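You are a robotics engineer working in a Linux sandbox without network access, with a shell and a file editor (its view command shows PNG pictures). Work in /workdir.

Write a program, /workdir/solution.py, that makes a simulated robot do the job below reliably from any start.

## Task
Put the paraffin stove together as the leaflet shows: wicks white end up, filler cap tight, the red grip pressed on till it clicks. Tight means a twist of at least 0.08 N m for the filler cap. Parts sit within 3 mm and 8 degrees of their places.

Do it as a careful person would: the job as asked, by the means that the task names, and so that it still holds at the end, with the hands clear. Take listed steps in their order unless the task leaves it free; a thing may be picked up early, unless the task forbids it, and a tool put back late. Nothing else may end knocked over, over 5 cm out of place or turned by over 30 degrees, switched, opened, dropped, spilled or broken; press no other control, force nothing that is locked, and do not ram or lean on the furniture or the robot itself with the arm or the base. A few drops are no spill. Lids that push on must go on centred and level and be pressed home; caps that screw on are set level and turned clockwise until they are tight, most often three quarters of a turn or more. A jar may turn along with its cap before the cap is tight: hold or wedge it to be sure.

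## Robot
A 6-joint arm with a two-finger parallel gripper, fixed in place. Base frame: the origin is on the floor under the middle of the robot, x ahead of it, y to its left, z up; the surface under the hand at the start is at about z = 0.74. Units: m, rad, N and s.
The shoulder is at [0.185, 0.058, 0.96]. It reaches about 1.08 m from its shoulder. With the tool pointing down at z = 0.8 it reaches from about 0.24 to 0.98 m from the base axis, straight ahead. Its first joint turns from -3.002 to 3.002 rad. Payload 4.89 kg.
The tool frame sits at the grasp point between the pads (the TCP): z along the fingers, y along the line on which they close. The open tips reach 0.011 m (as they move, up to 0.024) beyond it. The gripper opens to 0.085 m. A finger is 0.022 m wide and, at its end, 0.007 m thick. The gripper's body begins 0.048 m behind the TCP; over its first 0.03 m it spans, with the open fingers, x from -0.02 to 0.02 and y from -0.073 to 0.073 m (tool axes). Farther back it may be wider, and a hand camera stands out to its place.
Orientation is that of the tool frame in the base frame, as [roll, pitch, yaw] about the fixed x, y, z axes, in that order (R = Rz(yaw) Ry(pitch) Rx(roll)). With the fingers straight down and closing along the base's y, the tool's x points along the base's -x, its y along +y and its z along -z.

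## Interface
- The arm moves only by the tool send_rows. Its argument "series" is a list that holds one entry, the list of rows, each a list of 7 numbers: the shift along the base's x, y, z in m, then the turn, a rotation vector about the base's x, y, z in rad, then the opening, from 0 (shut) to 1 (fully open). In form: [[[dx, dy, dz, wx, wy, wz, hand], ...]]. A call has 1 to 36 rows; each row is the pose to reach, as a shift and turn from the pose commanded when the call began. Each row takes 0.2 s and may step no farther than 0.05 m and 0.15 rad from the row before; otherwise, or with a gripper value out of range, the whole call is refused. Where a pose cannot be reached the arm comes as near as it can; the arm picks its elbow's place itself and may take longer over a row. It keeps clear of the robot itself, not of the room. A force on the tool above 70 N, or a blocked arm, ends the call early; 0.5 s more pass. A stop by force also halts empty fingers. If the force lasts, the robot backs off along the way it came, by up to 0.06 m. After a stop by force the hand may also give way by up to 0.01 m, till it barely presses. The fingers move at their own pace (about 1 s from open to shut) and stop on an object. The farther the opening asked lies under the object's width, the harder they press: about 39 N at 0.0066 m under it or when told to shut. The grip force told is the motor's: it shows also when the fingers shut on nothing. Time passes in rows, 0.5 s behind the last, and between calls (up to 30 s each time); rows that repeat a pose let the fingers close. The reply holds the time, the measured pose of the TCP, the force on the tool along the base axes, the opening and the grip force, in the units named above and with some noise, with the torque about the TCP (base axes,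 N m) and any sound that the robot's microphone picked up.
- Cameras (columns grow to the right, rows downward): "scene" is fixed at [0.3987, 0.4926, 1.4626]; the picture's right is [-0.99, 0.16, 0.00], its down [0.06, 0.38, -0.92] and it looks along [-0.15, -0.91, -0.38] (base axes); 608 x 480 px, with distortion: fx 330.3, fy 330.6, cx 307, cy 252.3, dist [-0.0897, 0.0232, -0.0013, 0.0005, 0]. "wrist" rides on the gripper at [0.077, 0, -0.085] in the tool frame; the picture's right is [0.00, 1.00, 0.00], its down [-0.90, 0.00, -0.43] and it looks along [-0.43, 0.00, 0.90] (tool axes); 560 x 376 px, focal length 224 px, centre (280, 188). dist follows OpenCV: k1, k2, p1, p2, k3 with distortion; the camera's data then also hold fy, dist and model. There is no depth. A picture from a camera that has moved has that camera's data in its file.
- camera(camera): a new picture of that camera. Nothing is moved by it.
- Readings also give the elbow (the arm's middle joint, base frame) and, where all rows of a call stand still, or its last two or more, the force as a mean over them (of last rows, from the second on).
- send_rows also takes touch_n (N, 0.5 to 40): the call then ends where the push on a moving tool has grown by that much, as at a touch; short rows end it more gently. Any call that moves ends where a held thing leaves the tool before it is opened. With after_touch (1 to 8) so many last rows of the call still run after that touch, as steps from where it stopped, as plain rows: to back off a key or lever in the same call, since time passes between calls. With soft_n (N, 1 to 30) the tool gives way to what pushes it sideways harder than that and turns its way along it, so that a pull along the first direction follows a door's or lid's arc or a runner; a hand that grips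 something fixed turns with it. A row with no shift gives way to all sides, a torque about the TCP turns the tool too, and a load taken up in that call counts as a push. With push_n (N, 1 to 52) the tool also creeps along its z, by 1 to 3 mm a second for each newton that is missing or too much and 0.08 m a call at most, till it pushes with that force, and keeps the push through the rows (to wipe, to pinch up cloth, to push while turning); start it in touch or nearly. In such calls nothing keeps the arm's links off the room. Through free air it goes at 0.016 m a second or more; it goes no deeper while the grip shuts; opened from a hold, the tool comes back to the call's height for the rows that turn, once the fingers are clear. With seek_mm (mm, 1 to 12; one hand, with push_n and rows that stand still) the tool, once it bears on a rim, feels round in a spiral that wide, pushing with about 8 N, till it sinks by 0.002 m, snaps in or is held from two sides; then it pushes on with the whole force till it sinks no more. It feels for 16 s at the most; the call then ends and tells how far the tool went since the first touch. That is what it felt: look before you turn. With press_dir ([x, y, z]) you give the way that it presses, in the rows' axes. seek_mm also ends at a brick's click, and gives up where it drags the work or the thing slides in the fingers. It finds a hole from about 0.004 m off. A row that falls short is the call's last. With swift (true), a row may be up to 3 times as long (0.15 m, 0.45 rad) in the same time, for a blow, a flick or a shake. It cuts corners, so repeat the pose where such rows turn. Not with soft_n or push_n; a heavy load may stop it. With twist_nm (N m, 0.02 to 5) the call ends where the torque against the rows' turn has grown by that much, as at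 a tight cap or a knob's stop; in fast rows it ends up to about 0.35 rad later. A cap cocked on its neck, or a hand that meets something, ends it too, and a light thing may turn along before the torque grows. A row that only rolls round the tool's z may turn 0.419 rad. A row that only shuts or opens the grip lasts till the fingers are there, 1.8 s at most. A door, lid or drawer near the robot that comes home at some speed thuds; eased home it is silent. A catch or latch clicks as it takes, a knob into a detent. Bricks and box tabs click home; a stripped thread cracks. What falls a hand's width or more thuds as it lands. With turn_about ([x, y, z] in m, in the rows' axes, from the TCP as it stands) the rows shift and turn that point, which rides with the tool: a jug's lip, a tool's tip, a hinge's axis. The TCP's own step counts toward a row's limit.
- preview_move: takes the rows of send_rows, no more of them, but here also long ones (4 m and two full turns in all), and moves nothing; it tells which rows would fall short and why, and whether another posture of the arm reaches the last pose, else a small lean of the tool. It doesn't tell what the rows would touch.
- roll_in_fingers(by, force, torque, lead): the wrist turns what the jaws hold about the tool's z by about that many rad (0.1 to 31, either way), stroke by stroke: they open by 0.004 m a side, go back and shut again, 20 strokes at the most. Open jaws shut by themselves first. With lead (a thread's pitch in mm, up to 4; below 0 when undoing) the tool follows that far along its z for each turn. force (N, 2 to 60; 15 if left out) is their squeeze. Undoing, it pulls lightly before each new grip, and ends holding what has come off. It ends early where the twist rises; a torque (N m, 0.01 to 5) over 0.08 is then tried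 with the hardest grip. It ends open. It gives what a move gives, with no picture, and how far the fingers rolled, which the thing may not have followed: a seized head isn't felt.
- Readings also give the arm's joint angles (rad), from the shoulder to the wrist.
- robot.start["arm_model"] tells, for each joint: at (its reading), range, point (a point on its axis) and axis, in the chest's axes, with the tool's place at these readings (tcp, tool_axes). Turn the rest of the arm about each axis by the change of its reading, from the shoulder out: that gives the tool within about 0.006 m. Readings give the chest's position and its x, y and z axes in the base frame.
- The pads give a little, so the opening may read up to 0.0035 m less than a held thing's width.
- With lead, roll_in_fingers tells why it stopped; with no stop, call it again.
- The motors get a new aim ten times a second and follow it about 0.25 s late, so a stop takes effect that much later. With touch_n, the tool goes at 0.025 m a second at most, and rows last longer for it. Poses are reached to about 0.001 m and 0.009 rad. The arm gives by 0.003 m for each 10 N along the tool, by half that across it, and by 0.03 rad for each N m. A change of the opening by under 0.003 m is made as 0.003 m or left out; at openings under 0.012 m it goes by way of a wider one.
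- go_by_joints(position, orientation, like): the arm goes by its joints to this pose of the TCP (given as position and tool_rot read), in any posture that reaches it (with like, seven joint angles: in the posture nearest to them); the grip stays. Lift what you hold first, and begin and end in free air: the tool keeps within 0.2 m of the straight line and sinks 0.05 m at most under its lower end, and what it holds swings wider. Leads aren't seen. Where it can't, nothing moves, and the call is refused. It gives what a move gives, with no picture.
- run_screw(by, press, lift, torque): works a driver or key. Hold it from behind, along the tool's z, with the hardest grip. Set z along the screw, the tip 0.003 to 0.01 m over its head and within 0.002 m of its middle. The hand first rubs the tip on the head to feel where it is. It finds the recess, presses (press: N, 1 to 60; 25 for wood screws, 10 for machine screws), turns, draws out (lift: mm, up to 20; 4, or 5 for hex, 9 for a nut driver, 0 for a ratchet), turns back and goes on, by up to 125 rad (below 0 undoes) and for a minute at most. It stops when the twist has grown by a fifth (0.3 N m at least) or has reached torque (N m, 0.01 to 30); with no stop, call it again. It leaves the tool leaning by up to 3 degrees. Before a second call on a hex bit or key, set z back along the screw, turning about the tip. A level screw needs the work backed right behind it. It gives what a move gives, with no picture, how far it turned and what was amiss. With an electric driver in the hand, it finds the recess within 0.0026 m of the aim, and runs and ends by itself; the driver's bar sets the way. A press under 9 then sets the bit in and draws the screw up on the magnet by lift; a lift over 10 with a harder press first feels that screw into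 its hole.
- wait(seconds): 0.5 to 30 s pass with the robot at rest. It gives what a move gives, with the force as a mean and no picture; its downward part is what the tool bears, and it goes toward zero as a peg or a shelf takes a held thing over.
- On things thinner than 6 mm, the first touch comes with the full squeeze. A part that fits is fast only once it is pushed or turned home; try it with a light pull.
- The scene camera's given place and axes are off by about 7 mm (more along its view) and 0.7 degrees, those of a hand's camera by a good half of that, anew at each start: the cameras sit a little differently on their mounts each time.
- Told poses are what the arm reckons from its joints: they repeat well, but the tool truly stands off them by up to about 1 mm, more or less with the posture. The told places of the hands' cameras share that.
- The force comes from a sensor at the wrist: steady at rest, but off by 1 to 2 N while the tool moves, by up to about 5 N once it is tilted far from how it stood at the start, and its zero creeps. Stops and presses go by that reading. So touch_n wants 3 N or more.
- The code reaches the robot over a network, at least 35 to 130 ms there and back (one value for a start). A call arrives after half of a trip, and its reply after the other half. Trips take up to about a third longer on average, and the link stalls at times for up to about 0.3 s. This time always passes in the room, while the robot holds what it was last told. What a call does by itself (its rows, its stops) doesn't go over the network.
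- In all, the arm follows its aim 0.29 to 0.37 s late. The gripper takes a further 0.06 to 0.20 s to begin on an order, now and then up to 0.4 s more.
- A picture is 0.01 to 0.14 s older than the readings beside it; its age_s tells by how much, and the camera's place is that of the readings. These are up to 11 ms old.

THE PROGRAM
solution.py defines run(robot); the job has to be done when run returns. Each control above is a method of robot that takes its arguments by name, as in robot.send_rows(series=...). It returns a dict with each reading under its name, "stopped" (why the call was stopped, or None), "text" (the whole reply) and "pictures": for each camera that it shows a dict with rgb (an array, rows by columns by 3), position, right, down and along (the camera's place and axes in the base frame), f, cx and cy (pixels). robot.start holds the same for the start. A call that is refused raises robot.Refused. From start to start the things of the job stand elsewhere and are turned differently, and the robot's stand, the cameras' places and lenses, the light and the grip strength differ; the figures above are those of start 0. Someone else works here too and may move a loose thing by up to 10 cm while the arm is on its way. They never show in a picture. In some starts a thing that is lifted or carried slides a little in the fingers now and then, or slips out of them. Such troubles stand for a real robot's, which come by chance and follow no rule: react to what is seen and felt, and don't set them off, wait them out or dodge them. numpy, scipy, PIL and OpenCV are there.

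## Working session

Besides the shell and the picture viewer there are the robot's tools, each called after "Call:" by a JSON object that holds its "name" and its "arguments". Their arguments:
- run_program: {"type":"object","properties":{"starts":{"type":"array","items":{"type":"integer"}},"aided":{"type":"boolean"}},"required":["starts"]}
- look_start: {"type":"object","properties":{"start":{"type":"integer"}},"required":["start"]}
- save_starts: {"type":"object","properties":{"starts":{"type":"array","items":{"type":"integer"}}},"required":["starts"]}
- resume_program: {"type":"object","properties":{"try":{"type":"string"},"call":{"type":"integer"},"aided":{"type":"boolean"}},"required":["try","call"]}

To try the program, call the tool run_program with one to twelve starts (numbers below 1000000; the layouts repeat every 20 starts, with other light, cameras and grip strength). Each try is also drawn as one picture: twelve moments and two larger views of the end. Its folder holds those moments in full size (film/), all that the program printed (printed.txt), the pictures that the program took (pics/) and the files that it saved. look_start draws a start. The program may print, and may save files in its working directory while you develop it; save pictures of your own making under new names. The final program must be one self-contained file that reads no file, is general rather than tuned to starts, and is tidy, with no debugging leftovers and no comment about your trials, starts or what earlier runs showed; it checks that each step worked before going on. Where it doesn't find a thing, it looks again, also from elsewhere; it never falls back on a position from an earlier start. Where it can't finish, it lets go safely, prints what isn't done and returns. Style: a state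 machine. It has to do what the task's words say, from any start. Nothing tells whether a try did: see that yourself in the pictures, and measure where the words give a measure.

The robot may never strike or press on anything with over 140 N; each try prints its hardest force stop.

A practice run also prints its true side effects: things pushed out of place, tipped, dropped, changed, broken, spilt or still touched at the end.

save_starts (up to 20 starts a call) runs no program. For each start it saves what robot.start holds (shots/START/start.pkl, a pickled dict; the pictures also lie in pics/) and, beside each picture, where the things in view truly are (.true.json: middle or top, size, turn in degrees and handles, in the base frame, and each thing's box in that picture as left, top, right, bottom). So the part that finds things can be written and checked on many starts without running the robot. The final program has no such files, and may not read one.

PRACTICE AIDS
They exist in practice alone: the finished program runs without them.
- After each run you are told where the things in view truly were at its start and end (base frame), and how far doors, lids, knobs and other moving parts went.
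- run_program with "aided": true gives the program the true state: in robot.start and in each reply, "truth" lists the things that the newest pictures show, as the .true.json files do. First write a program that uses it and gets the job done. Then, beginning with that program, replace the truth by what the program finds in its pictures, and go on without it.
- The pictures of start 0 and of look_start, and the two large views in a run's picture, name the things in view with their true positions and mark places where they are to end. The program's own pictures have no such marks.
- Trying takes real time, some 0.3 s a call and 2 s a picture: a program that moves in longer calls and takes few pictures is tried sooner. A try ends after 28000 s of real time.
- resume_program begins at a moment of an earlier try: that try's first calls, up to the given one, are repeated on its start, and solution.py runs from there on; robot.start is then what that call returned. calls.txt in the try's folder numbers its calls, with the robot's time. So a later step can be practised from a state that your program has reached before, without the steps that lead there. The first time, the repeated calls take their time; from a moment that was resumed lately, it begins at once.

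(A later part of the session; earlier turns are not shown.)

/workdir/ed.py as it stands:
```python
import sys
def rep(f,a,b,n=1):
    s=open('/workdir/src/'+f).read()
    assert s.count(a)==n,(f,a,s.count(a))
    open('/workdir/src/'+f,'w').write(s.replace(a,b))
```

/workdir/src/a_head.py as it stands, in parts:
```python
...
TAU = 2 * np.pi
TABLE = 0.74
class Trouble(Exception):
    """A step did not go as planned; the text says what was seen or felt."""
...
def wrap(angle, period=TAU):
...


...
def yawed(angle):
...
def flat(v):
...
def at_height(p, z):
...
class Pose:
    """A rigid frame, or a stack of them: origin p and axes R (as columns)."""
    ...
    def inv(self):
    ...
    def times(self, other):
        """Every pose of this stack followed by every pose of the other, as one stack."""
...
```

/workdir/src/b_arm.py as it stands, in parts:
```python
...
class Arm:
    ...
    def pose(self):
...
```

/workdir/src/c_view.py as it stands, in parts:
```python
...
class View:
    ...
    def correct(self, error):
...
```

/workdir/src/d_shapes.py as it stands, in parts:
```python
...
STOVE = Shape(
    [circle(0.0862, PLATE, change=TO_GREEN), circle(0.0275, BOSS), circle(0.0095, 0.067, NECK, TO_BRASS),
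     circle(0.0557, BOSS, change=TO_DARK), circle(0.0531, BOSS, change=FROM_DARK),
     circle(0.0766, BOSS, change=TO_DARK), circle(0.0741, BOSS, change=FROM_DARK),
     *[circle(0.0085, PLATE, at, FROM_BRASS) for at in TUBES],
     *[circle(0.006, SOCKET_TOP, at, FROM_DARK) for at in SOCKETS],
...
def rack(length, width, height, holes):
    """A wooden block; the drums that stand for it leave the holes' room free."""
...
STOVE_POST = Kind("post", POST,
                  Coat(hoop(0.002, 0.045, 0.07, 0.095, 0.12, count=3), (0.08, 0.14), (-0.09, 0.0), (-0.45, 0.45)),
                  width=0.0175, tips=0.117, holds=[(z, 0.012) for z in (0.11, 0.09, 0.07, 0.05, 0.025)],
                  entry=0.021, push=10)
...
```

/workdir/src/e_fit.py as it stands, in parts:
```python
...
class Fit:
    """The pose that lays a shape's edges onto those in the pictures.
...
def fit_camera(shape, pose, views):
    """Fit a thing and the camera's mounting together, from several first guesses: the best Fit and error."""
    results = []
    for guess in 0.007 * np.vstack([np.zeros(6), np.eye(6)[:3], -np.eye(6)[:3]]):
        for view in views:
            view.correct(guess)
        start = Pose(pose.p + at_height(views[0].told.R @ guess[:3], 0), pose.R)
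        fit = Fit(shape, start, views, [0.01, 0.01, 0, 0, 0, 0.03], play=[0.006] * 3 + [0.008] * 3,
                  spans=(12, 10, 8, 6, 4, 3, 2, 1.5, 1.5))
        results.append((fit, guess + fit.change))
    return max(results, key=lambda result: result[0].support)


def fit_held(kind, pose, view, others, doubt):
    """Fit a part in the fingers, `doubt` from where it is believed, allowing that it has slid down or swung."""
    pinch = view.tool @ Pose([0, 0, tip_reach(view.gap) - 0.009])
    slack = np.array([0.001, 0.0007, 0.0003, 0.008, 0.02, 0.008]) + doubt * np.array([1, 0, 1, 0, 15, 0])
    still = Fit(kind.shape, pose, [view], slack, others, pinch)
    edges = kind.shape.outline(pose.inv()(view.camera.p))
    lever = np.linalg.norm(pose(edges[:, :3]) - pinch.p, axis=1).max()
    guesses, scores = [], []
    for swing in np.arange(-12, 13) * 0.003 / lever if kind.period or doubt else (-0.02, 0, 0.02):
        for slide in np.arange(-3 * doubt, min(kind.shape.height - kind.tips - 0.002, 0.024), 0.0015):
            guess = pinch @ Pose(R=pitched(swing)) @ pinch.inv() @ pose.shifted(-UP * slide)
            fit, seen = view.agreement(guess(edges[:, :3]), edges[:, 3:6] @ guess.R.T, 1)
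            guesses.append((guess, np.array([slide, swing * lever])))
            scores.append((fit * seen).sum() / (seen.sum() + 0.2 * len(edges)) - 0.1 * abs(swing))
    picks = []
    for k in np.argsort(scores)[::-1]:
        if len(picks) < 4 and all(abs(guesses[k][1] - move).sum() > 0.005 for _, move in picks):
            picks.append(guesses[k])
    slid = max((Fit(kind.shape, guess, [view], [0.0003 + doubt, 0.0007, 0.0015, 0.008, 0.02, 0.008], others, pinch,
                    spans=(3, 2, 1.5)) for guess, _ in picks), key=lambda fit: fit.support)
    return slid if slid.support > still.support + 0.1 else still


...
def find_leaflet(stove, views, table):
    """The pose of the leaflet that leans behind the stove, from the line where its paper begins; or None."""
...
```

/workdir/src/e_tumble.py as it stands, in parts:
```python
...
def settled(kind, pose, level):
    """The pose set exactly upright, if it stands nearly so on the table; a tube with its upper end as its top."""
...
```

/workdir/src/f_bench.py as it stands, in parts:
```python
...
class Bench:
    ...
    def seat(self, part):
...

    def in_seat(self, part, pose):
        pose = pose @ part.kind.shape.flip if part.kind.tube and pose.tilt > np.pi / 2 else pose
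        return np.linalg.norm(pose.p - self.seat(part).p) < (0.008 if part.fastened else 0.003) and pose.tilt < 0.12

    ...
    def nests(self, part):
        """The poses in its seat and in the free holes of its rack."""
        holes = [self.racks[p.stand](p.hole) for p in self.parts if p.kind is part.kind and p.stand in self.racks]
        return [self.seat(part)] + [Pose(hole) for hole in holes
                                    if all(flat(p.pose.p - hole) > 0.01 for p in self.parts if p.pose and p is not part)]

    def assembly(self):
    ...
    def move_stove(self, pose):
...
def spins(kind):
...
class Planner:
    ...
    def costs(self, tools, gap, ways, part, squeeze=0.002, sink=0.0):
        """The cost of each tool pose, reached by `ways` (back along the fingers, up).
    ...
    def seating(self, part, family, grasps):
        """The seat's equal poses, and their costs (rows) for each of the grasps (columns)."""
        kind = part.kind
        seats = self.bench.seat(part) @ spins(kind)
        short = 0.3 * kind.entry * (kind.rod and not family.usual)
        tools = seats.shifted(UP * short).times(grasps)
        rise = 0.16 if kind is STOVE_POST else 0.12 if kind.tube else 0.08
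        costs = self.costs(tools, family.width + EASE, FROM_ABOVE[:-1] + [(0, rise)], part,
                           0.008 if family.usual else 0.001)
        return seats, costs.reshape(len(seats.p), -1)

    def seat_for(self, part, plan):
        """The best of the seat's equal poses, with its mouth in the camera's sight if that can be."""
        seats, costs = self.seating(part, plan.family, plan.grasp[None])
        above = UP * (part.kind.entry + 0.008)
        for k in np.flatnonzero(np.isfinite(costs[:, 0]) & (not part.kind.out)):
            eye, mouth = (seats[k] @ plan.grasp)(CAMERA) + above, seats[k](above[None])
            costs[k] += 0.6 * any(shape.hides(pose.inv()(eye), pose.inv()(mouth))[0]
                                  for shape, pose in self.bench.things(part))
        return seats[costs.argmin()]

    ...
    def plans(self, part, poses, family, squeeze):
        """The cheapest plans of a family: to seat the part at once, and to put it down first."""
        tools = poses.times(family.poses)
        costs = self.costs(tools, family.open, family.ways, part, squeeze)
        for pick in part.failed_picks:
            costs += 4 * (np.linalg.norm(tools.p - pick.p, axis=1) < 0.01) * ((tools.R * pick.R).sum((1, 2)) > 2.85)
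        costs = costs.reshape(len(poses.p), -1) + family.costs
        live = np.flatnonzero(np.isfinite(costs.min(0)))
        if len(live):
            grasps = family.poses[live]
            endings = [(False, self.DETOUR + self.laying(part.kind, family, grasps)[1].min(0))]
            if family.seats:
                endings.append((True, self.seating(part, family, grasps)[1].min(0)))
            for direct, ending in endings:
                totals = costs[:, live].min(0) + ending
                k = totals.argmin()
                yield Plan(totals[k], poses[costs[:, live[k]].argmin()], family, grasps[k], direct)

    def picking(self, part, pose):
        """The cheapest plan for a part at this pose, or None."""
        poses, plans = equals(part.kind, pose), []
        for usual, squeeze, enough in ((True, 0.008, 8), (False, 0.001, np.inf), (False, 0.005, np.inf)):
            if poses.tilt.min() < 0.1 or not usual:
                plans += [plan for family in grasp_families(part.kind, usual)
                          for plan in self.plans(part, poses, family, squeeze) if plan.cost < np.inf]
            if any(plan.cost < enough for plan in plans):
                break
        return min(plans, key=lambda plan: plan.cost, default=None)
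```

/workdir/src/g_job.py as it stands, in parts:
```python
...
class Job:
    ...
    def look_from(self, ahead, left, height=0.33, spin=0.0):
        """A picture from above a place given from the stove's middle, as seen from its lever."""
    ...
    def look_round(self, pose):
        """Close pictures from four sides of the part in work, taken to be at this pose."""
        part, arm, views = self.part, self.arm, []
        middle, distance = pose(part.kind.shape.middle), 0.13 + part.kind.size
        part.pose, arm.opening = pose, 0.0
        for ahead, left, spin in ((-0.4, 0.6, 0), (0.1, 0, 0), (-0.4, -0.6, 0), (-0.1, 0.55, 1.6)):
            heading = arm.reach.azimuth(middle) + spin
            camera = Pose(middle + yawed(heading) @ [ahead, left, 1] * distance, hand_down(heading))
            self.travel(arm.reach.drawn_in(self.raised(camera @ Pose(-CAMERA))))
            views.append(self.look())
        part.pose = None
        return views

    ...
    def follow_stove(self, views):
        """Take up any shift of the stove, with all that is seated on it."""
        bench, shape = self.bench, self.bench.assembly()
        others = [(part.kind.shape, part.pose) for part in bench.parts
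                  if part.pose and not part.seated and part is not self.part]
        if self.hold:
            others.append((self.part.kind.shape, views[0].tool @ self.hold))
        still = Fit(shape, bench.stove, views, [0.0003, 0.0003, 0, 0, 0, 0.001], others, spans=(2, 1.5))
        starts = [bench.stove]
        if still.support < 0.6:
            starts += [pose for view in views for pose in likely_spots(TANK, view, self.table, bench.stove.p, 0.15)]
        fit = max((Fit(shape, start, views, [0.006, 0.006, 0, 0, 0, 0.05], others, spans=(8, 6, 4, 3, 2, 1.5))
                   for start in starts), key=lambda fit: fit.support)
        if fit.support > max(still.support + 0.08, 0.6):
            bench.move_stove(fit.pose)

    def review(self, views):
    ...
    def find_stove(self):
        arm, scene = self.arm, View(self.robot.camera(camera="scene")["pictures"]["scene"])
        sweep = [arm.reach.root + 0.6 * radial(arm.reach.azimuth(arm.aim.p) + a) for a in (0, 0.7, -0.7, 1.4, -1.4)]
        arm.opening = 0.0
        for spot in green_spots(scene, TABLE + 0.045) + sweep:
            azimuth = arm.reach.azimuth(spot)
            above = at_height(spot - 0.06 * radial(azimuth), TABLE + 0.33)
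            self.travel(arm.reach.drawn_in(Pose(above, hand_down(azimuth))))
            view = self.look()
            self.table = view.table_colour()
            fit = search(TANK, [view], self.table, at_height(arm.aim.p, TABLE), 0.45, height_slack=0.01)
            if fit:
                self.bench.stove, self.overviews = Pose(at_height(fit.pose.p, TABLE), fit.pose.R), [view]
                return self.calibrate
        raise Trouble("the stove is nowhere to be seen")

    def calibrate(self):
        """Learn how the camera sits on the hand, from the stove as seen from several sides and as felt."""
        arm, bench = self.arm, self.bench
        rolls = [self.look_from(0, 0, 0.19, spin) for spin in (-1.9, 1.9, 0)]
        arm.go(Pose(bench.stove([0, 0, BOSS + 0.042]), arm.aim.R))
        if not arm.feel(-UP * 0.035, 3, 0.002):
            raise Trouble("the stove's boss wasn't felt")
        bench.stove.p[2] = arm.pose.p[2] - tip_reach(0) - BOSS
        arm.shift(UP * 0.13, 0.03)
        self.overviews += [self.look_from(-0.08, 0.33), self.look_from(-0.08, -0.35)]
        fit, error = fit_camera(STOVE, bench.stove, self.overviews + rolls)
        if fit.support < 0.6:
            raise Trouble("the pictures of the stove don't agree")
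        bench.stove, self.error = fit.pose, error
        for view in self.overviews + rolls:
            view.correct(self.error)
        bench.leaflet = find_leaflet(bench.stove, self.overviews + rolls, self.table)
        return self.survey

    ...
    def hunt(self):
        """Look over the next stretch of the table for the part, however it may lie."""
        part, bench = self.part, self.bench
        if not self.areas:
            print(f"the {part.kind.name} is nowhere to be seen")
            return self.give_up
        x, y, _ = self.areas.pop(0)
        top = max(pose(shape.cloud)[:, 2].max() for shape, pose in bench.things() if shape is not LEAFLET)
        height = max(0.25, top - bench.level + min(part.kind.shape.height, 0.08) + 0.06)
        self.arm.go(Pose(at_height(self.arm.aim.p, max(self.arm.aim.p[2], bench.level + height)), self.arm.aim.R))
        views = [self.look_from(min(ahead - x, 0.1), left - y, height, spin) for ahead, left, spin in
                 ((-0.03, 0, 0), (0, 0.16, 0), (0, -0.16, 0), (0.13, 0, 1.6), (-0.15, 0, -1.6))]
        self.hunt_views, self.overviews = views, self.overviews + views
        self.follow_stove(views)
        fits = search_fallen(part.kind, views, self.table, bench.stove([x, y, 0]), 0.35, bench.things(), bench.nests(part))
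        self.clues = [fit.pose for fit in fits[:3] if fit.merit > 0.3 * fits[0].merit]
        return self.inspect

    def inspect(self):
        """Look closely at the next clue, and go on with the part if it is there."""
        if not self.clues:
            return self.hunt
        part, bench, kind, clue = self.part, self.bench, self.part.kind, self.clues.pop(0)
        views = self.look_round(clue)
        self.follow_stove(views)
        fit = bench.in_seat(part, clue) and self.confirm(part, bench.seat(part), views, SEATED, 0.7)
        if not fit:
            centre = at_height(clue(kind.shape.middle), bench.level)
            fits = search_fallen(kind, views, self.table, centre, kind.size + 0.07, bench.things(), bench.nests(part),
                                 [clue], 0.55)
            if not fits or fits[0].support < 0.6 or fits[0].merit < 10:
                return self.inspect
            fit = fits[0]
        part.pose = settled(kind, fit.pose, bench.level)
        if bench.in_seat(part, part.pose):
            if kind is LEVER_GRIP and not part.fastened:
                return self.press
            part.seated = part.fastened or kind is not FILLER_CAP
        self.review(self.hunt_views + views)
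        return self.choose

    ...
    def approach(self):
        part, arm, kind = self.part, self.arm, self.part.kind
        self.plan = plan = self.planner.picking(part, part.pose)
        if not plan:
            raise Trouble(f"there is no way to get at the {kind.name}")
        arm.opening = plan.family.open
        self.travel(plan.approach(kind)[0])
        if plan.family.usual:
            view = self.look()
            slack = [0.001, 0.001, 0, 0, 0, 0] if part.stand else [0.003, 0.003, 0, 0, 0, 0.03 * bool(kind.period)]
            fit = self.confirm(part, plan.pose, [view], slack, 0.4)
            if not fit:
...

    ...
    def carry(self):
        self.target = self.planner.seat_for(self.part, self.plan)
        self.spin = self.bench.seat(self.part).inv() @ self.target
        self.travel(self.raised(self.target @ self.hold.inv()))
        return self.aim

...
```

```bash
cd /workdir && python3 - <<'E'
from ed import rep
rep('e_fit.py','''def fit_held(''','''def turned_right(shape, pose, views, others=()):
    """The best fit of the stove among the eight turns at which its wick tubes look alike."""
    return max((Fit(shape, pose @ Pose(R=yawed(angle)), views, [0.002, 0.002, 0, 0, 0, 0.02], others, spans=(3, 2, 1.5))
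                for angle in np.arange(8) * TAU / 8), key=lambda fit: fit.support)


def fit_held(''')
rep('g_job.py','''                self.bench.stove, self.overviews = Pose(at_height(fit.pose.p, TABLE), fit.pose.R), [view]
''','''                self.bench.stove = Pose(at_height(fit.pose.p, TABLE), turned_right(STOVE, fit.pose, [view]).pose.R)
                self.overviews = [view]
''')
rep('g_job.py','''        self.overviews += [self.look_from(-0.08, 0.33), self.look_from(-0.08, -0.35)]
        fit, error = fit_camera(STOVE, bench.stove, self.overviews + rolls)
        if fit.support < 0.6:
            raise Trouble("the pictures of the stove don't agree")
        bench.stove, self.error = fit.pose, error
        for view in self.overviews + rolls:
            view.correct(self.error)
        bench.leaflet = find_leaflet(bench.stove, self.overviews + rolls, self.table)
''','''        self.overviews[1:] = [self.look_from(-0.08, 0.33), self.look_from(-0.08, -0.35)]
        views = self.overviews + rolls
        fit, error = fit_camera(STOVE, bench.stove, views)
        if fit.support < 0.6:
            raise Trouble("the pictures of the stove don't agree")
        bench.stove, self.error, self.restart = turned_right(STOVE, fit.pose, views).pose, error, self.calibrate
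        if abs(wrap(bench.stove.yaw - fit.pose.yaw)) > 0.1:
            raise Trouble("the stove is turned otherwise than it seemed")
        bench.stove, bench.leaflet = fit.pose, find_leaflet(fit.pose, views, self.table)
''')
rep('e_fit.py','''    """Fit a thing and the camera's mounting together, from several first guesses: the best Fit and error."""''',
'''    """Fit a thing and the camera's mounting together, and correct the views: the Fit and the mounting's error."""''')
rep('e_fit.py','''    return max(results, key=lambda result: result[0].support)
''','''    fit, error = max(results, key=lambda result: result[0].support)
    for view in views:
        view.correct(error)
    return fit, error
''')
rep('g_job.py','''            bench.move_stove(fit.pose)
''','''            bench.move_stove(turned_right(shape, fit.pose, views, others).pose)
''')
rep('g_job.py','''"""Close pictures from four sides of the part''','''"""Close pictures from all sides of the part''')
rep('g_job.py','''((-0.4, 0.6, 0), (0.1, 0, 0), (-0.4, -0.6, 0), (-0.1, 0.55, 1.6))''','''((-0.4, 0.6, 0), (0.1, 0, 0), (-0.4, -0.6, 0), (-0.1, 0.55, 1.6), (-0.1, -0.6, 1.6))''')
rep('g_job.py','''views, self.overviews + views''','''views, self.overviews[:3] + views''')
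# twins
rep('f_bench.py','''    def in_seat(self, part, pose):''','''    def twins(self, part):
        """The part, and those of its kind whose seats are still free."""
        return [p for p in self.parts if p is part or (p.kind is part.kind and not p.seated)]

    def claim(self, part, pose):
        """Make the free seat at this pose the part's own, in exchange for the one that it had."""
        for twin in self.twins(part):
            if self.in_seat(twin, pose):
                part.seat, twin.seat = twin.seat, part.seat
                return

    def in_seat(self, part, pose):''')
rep('f_bench.py','''        """The poses in its seat and in the free holes of its rack."""
        holes = [self.racks[p.stand](p.hole) for p in self.parts if p.kind is part.kind and p.stand in self.racks]
        return [self.seat(part)] + [Pose(hole) for hole in holes
                                    if all(flat(p.pose.p - hole) > 0.01 for p in self.parts if p.pose and p is not part)]
''','''        """The poses in the free seats of its kind and in the free holes of its rack."""
        holes = [self.racks[p.stand](p.hole) for p in self.parts if p.kind is part.kind and p.stand in self.racks]
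        taken = [p.pose.p for p in self.parts if p.pose and p is not part]
        return [self.seat(twin) for twin in self.twins(part)] + [
            Pose(hole) for hole in holes if all(flat(place - hole) > 0.01 for place in taken)]
''')
rep('f_bench.py','''        """The seat's equal poses, and their costs (rows) for each of the grasps (columns)."""
        kind = part.kind
        seats = self.bench.seat(part) @ spins(kind)
''','''        """The poses in which the part may be seated, and their costs (rows) for each of the grasps (columns)."""
        kind = part.kind
        twins = self.bench.twins(part) if kind is STOVE_POST and not family.usual else [part]
        seats = Pose([self.bench.seat(twin).p for twin in twins], [self.bench.stove.R] * len(twins)).times(spins(kind))
''')
rep('f_bench.py','''        """The best of the seat's equal poses, with''','''        """The best of the poses in which to seat the part, with''')
rep('f_bench.py','''with its mouth in the camera's sight if that can be."""''','''with the seat's mouth in sight if that can be."""''')
rep('f_bench.py','''        for pick in part.failed_picks:
''','''        live = np.flatnonzero(np.isfinite(costs))
        costs[live[np.isinf(self.costs(tools[live], family.width, [(0, 0)], part, squeeze, 0.003))]] = np.inf
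        for pick in part.failed_picks:
''')
rep('f_bench.py','''(False, 0.005, np.inf)''','''(False, 0.003, np.inf)''')
rep('f_bench.py','''        return min(plans, key=lambda plan: plan.cost, default=None)
''','''        return min(plans, key=lambda plan: plan.cost, default=None)

    def blocker(self, part, plan):
        """A loose part that had better be moved out of the way before this one is taken, or None."""
        bar = plan.cost - self.DETOUR if plan else np.inf
        for other in self.bench.parts:
            if bar > 0 and other is not part and other.pose and not other.seated and not other.stand:
                pose, other.pose = other.pose, None
                freed = flat(pose.p - part.pose.p) < other.kind.size + 0.1 and self.picking(part, part.pose)
                other.pose = pose
                if freed and freed.cost < bar:
                    return other
        return None
''')
rep('g_job.py','''        part, arm, kind = self.part, self.arm, self.part.kind
        self.plan = plan = self.planner.picking(part, part.pose)
        if not plan:
            raise Trouble(f"there is no way to get at the {kind.name}")
        arm.opening = plan.family.open
''','''        self.plan = self.planner.picking(self.part, self.part.pose)
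        blocker = self.planner.blocker(self.part, self.plan)
        if blocker:
            self.part, self.plan = blocker, self.planner.picking(blocker, blocker.pose)
        part, arm, plan, kind = self.part, self.arm, self.plan, self.part.kind
        if not plan:
            raise Trouble(f"there is no way to get at the {kind.name}")
        plan.direct &= not blocker
        arm.opening = plan.family.open
''')
rep('g_job.py','''        self.spin = self.bench.seat(self.part).inv() @ self.target
''','''        self.bench.claim(self.part, self.target)
        self.spin = self.bench.seat(self.part).inv() @ self.target
''')
rep('g_job.py','''        part.pose = settled(kind, fit.pose, bench.level)
''','''        part.pose = settled(kind, fit.pose, bench.level)
        bench.claim(part, part.pose)
''')
E
cat o43.txt
```

```text
1 52#4 t90 W [d1 t83 s0.77 m44] [d364 t11 s0.70 m12] C [d1 t91 s0.76 m31]
2 52#4 t0 C [d0 t0 s0.85 m56]
3 52#6 t0 W [d2 t0 s0.90 m69] [d360 t6 s0.68 m17] C [d1 t0 s0.82 m67]
5 52#14 t0 W [d1 t0 s0.79 m79] C [d0 t0 s0.71 m50]
8 53#3 t0 W [d2 t0 s0.91 m78] [d391 t2 s0.64 m15] C [d1 t1 s0.88 m76]
9 53#4 t90 W [d272 t2 s0.69 m18] [d297 t92 s0.48 m4] C [d0 t89 s0.71 m11] [d272 t2 s0.63 m4]
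11 53#16 t0 W [d1 t0 s0.73 m100] [d416 t66 s0.51 m3] C [d1 t0 s0.78 m95]
13 53#15 t3 C
16 54#4 t0 W [d1 t0 s0.92 m74] [d35 t117 s0.56 m9] C [d1 t0 s0.87 m72]
17 54#6 t0 W [d2 t0 s0.84 m61] [d271 t11 s0.67 m16] C [d1 t0 s0.85 m58]
20 54#16 t89 W [d7 t89 s0.79 m27] [d35 t88 s0.48 m17] C [d1 t89 s0.73 m35]
22 55#2 t90 W [d1140 t120 s0.60 m8] [d1083 t93 s0.49 m3] (elsewhere)
23 55#9 t90 W [d1101 t0 s0.64 m33] [d1134 t90 s0.48 m3] (elsewhere)
26 55#14 t0 W [d1 t0 s0.74 m98] [d363 t71 s0.45 m1] C [d1 t0 s0.77 m76]
38 56#3 t0 W [d2 t0 s0.91 m80] [d301 t0 s0.47 m2] C [d2 t0 s0.87 m75]
39 56#6 t90 W [d2 t91 s0.87 m69] [d214 t0 s0.40 m5] C [d1 t91 s0.82 m53]
42 56#15 t0 C [d1 t0 s0.62 m21]
43 56#16 t89 W [d3 t92 s0.78 m62] [d320 t88 s0.48 m8] C [d1 t89 s0.68 m15]
46 58#5 t0 W [d2 t0 s0.82 m56] [d263 t0 s0.69 m21] (elsewhere)
47 58#6 t0 W [d95 t0 s0.92 m78] [d2 t0 s0.85 m56] (elsewhere)
49 58#16 t37 W [d60 t25 s0.73 m15] [d42 t145 s0.62 m14] (elsewhere)
53 59#4 t0 W [d2 t0 s0.91 m62] [d35 t115 s0.57 m9] C [d1 t0 s0.90 m74]
54 59#7 t0 W [d2 t0 s0.86 m70] [d131 t91 s0.87 m67] (elsewhere)
55 59#8 t0 W [d2 t0 s0.91 m67] [d33 t0 s0.89 m65] (elsewhere)
58 59#16 t0 W [d0 t0 s0.70 m72] [d351 t144 s0.47 m1] C [d1 t0 s0.71 m56]
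59 59#16 t0 C [d1 t0 s0.68 m48]
61 60#2 t0 C [d1 t0 s0.86 m74]
62 60#4 t0 C [d2 t0 s0.81 m64]
64 61#3 t90 W [d1 t89 s0.86 m70] [d318 t6 s0.63 m15] C [d1 t89 s0.81 m45]
65 61#7 t0 W [d2 t0 s0.89 m71] [d358 t6 s0.51 m6] C [d1 t0 s0.91 m82]
70 61#15 t109 W [d2 t112 s0.73 m29] [d499 t62 s0.50 m4] C
71 61#16 t0 C [d1 t0 s0.69 m48] [d169 t55 s0.59 m0]
73 62#3 t0 C [d1 t0 s0.90 m71]
74 62#3 t0 C [d1 t0 s0.87 m67]
76 63#3 t0 W [d1 t0 s0.89 m78] [d416 t109 s0.69 m13] C [d1 t0 s0.85 m49]
77 63#6 t90 W [d2 t92 s0.90 m58] [d229 t106 s0.74 m11] C [d2 t91 s0.87 m54] [d120 t107 s0.62 m1]
80 63#16 t90 W [d1 t90 s0.92 m97] [d32 t90 s0.33 m17] C [d1 t90 s0.79 m43]
82 64#4 t90 W [d2 t89 s0.88 m60] [d495 t1 s0.73 m21] C [d1 t92 s0.82 m48] [d123 t151 s0.60 m1]
83 64#4 t0 C [d1 t0 s0.83 m46]
84 64#6 t0 W [d2 t0 s0.95 m75] [d401 t8 s0.66 m14] C [d1 t0 s0.87 m66]
86 64#16 t89 W [d1 t90 s0.85 m88] [d31 t90 s0.59 m30] C [d1 t89 s0.66 m11]
```

```bash
cd /workdir; cat o43.txt | tail -70; ls; wc -l src/*
```

```text
1 52#4 t90 W [d1 t83 s0.77 m44] [d364 t11 s0.70 m12] C [d1 t91 s0.76 m31]
2 52#4 t0 C [d0 t0 s0.85 m56]
3 52#6 t0 W [d2 t0 s0.90 m69] [d360 t6 s0.68 m17] C [d1 t0 s0.82 m67]
5 52#14 t0 W [d1 t0 s0.79 m79] C [d0 t0 s0.71 m50]
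8 53#3 t0 W [d2 t0 s0.91 m78] [d391 t2 s0.64 m15] C [d1 t1 s0.88 m76]
9 53#4 t90 W [d272 t2 s0.69 m18] [d297 t92 s0.48 m4] C [d0 t89 s0.71 m11] [d272 t2 s0.63 m4]
11 53#16 t0 W [d1 t0 s0.73 m100] [d416 t66 s0.51 m3] C [d1 t0 s0.78 m95]
13 53#15 t3 C
16 54#4 t0 W [d1 t0 s0.92 m74] [d35 t117 s0.56 m9] C [d1 t0 s0.87 m72]
17 54#6 t0 W [d2 t0 s0.84 m61] [d271 t11 s0.67 m16] C [d1 t0 s0.85 m58]
20 54#16 t89 W [d7 t89 s0.79 m27] [d35 t88 s0.48 m17] C [d1 t89 s0.73 m35]
22 55#2 t90 W [d1140 t120 s0.60 m8] [d1083 t93 s0.49 m3] (elsewhere)
23 55#9 t90 W [d1101 t0 s0.64 m33] [d1134 t90 s0.48 m3] (elsewhere)
26 55#14 t0 W [d1 t0 s0.74 m98] [d363 t71 s0.45 m1] C [d1 t0 s0.77 m76]
38 56#3 t0 W [d2 t0 s0.91 m80] [d301 t0 s0.47 m2] C [d2 t0 s0.87 m75]
39 56#6 t90 W [d2 t91 s0.87 m69] [d214 t0 s0.40 m5] C [d1 t91 s0.82 m53]
42 56#15 t0 C [d1 t0 s0.62 m21]
43 56#16 t89 W [d3 t92 s0.78 m62] [d320 t88 s0.48 m8] C [d1 t89 s0.68 m15]
46 58#5 t0 W [d2 t0 s0.82 m56] [d263 t0 s0.69 m21] (elsewhere)
47 58#6 t0 W [d95 t0 s0.92 m78] [d2 t0 s0.85 m56] (elsewhere)
49 58#16 t37 W [d60 t25 s0.73 m15] [d42 t145 s0.62 m14] (elsewhere)
53 59#4 t0 W [d2 t0 s0.91 m62] [d35 t115 s0.57 m9] C [d1 t0 s0.90 m74]
54 59#7 t0 W [d2 t0 s0.86 m70] [d131 t91 s0.87 m67] (elsewhere)
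55 59#8 t0 W [d2 t0 s0.91 m67] [d33 t0 s0.89 m65] (elsewhere)
58 59#16 t0 W [d0 t0 s0.70 m72] [d351 t144 s0.47 m1] C [d1 t0 s0.71 m56]
59 59#16 t0 C [d1 t0 s0.68 m48]
61 60#2 t0 C [d1 t0 s0.86 m74]
62 60#4 t0 C [d2 t0 s0.81 m64]
64 61#3 t90 W [d1 t89 s0.86 m70] [d318 t6 s0.63 m15] C [d1 t89 s0.81 m45]
65 61#7 t0 W [d2 t0 s0.89 m71] [d358 t6 s0.51 m6] C [d1 t0 s0.91 m82]
70 61#15 t109 W [d2 t112 s0.73 m29] [d499 t62 s0.50 m4] C
71 61#16 t0 C [d1 t0 s0.69 m48] [d169 t55 s0.59 m0]
73 62#3 t0 C [d1 t0 s0.90 m71]
74 62#3 t0 C [d1 t0 s0.87 m67]
76 63#3 t0 W [d1 t0 s0.89 m78] [d416 t109 s0.69 m13] C [d1 t0 s0.85 m49]
77 63#6 t90 W [d2 t92 s0.90 m58] [d229 t106 s0.74 m11] C [d2 t91 s0.87 m54] [d120 t107 s0.62 m1]
80 63#16 t90 W [d1 t90 s0.92 m97] [d32 t90 s0.33 m17] C [d1 t90 s0.79 m43]
82 64#4 t90 W [d2 t89 s0.88 m60] [d495 t1 s0.73 m21] C [d1 t92 s0.82 m48] [d123 t151 s0.60 m1]
83 64#4 t0 C [d1 t0 s0.83 m46]
84 64#6 t0 W [d2 t0 s0.95 m75] [d401 t8 s0.66 m14] C [d1 t0 s0.87 m66]
86 64#16 t89 W [d1 t90 s0.85 m88] [d31 t90 s0.59 m30] C [d1 t89 s0.66 m11]
89 65#4 t0 W [d2 t0 s0.90 m65] [d36 t115 s0.58 m9] C [d1 t0 s0.87 m66]
90 65#7 t0 W [d1 t0 s0.83 m58] [d240 t7 s0.69 m16] C [d1 t0 s0.94 m70] [d102 t10 s0.85 m4]
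91 65#9 t0 W [d1 t0 s0.89 m66] [d165 t89 s0.53 m4] C [d1 t0 s0.90 m79]
93 65#16 t0 W [d1 t0 s0.76 m81] [d386 t46 s0.49 m3]
95 66#6 t0 W [d3 t0 s0.93 m81] [d387 t10 s0.67 m17] C [d3 t0 s0.91 m77]
96 66#8 t0 W [d2 t0 s0.68 m40] [d233 t5 s0.64 m18] C [d2 t0 s0.80 m44]
99 66#14 t89 W [d2 t89 s0.78 m62] [d47 t88 s0.46 m11] C [d2 t89 s0.68 m15]
101 67#2 t0 W [d2 t0 s0.83 m51] [d78 t114 s0.62 m5] C [d2 t0 s0.88 m49]
102 67#5 t0 W [d2 t0 s0.85 m66] [d295 t3 s0.56 m11] (elsewhere)
105 67#16 t89 W [d1045 t91 s0.53 m7] [d1050 t87 s0.45 m4] (elsewhere)
__pycache__
ba0.py
build.sh
cr.py
dev.py
drops.py
ed.py
eps.pkl
eps.py
fix.pkl
found.pkl
geo.py
leaf.pkl
m1.py
m2.py
m3.py
m4.py
m5.py
meas.py
mont.py
mv.py
o43.txt
pics
pk.py
runs
shots
sm.sh
solution.py
src
src_old
start0
t1.py
t10.py
t11.py
t12.py
t13.py
t14.py
t15.py
t16.py
t17.py
t18.py
t19.py
t2.py
t20.py
t21.py
t22.py
t23.py
t24.py
t25.py
t26.py
t27.py
t28.py
t29.py
t29b.py
t3.py
t30.py
t31.py
t32.py
t33.py
t34.py
t35.py
t36.py
t37.py
t38.py
t39.py
t4.py
t40.py
t41.py
t42.py
t43.py
t5.py
t6.py
t7.py
t8.py
t9.py
trace.py
true.pkl
true2.pkl
v
x1.py
x2.py
x3.py
x4.py
x5.py
xh.py
xlib.py
y1.py
y2.py
y3.py
  100 src/a_head.py
  184 src/b_arm.py
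  161 src/c_view.py
  245 src/d_shapes.py
  228 src/e_fit.py
  206 src/e_tumble.py
  319 src/f_bench.py
  510 src/g_job.py
 1953 total
```

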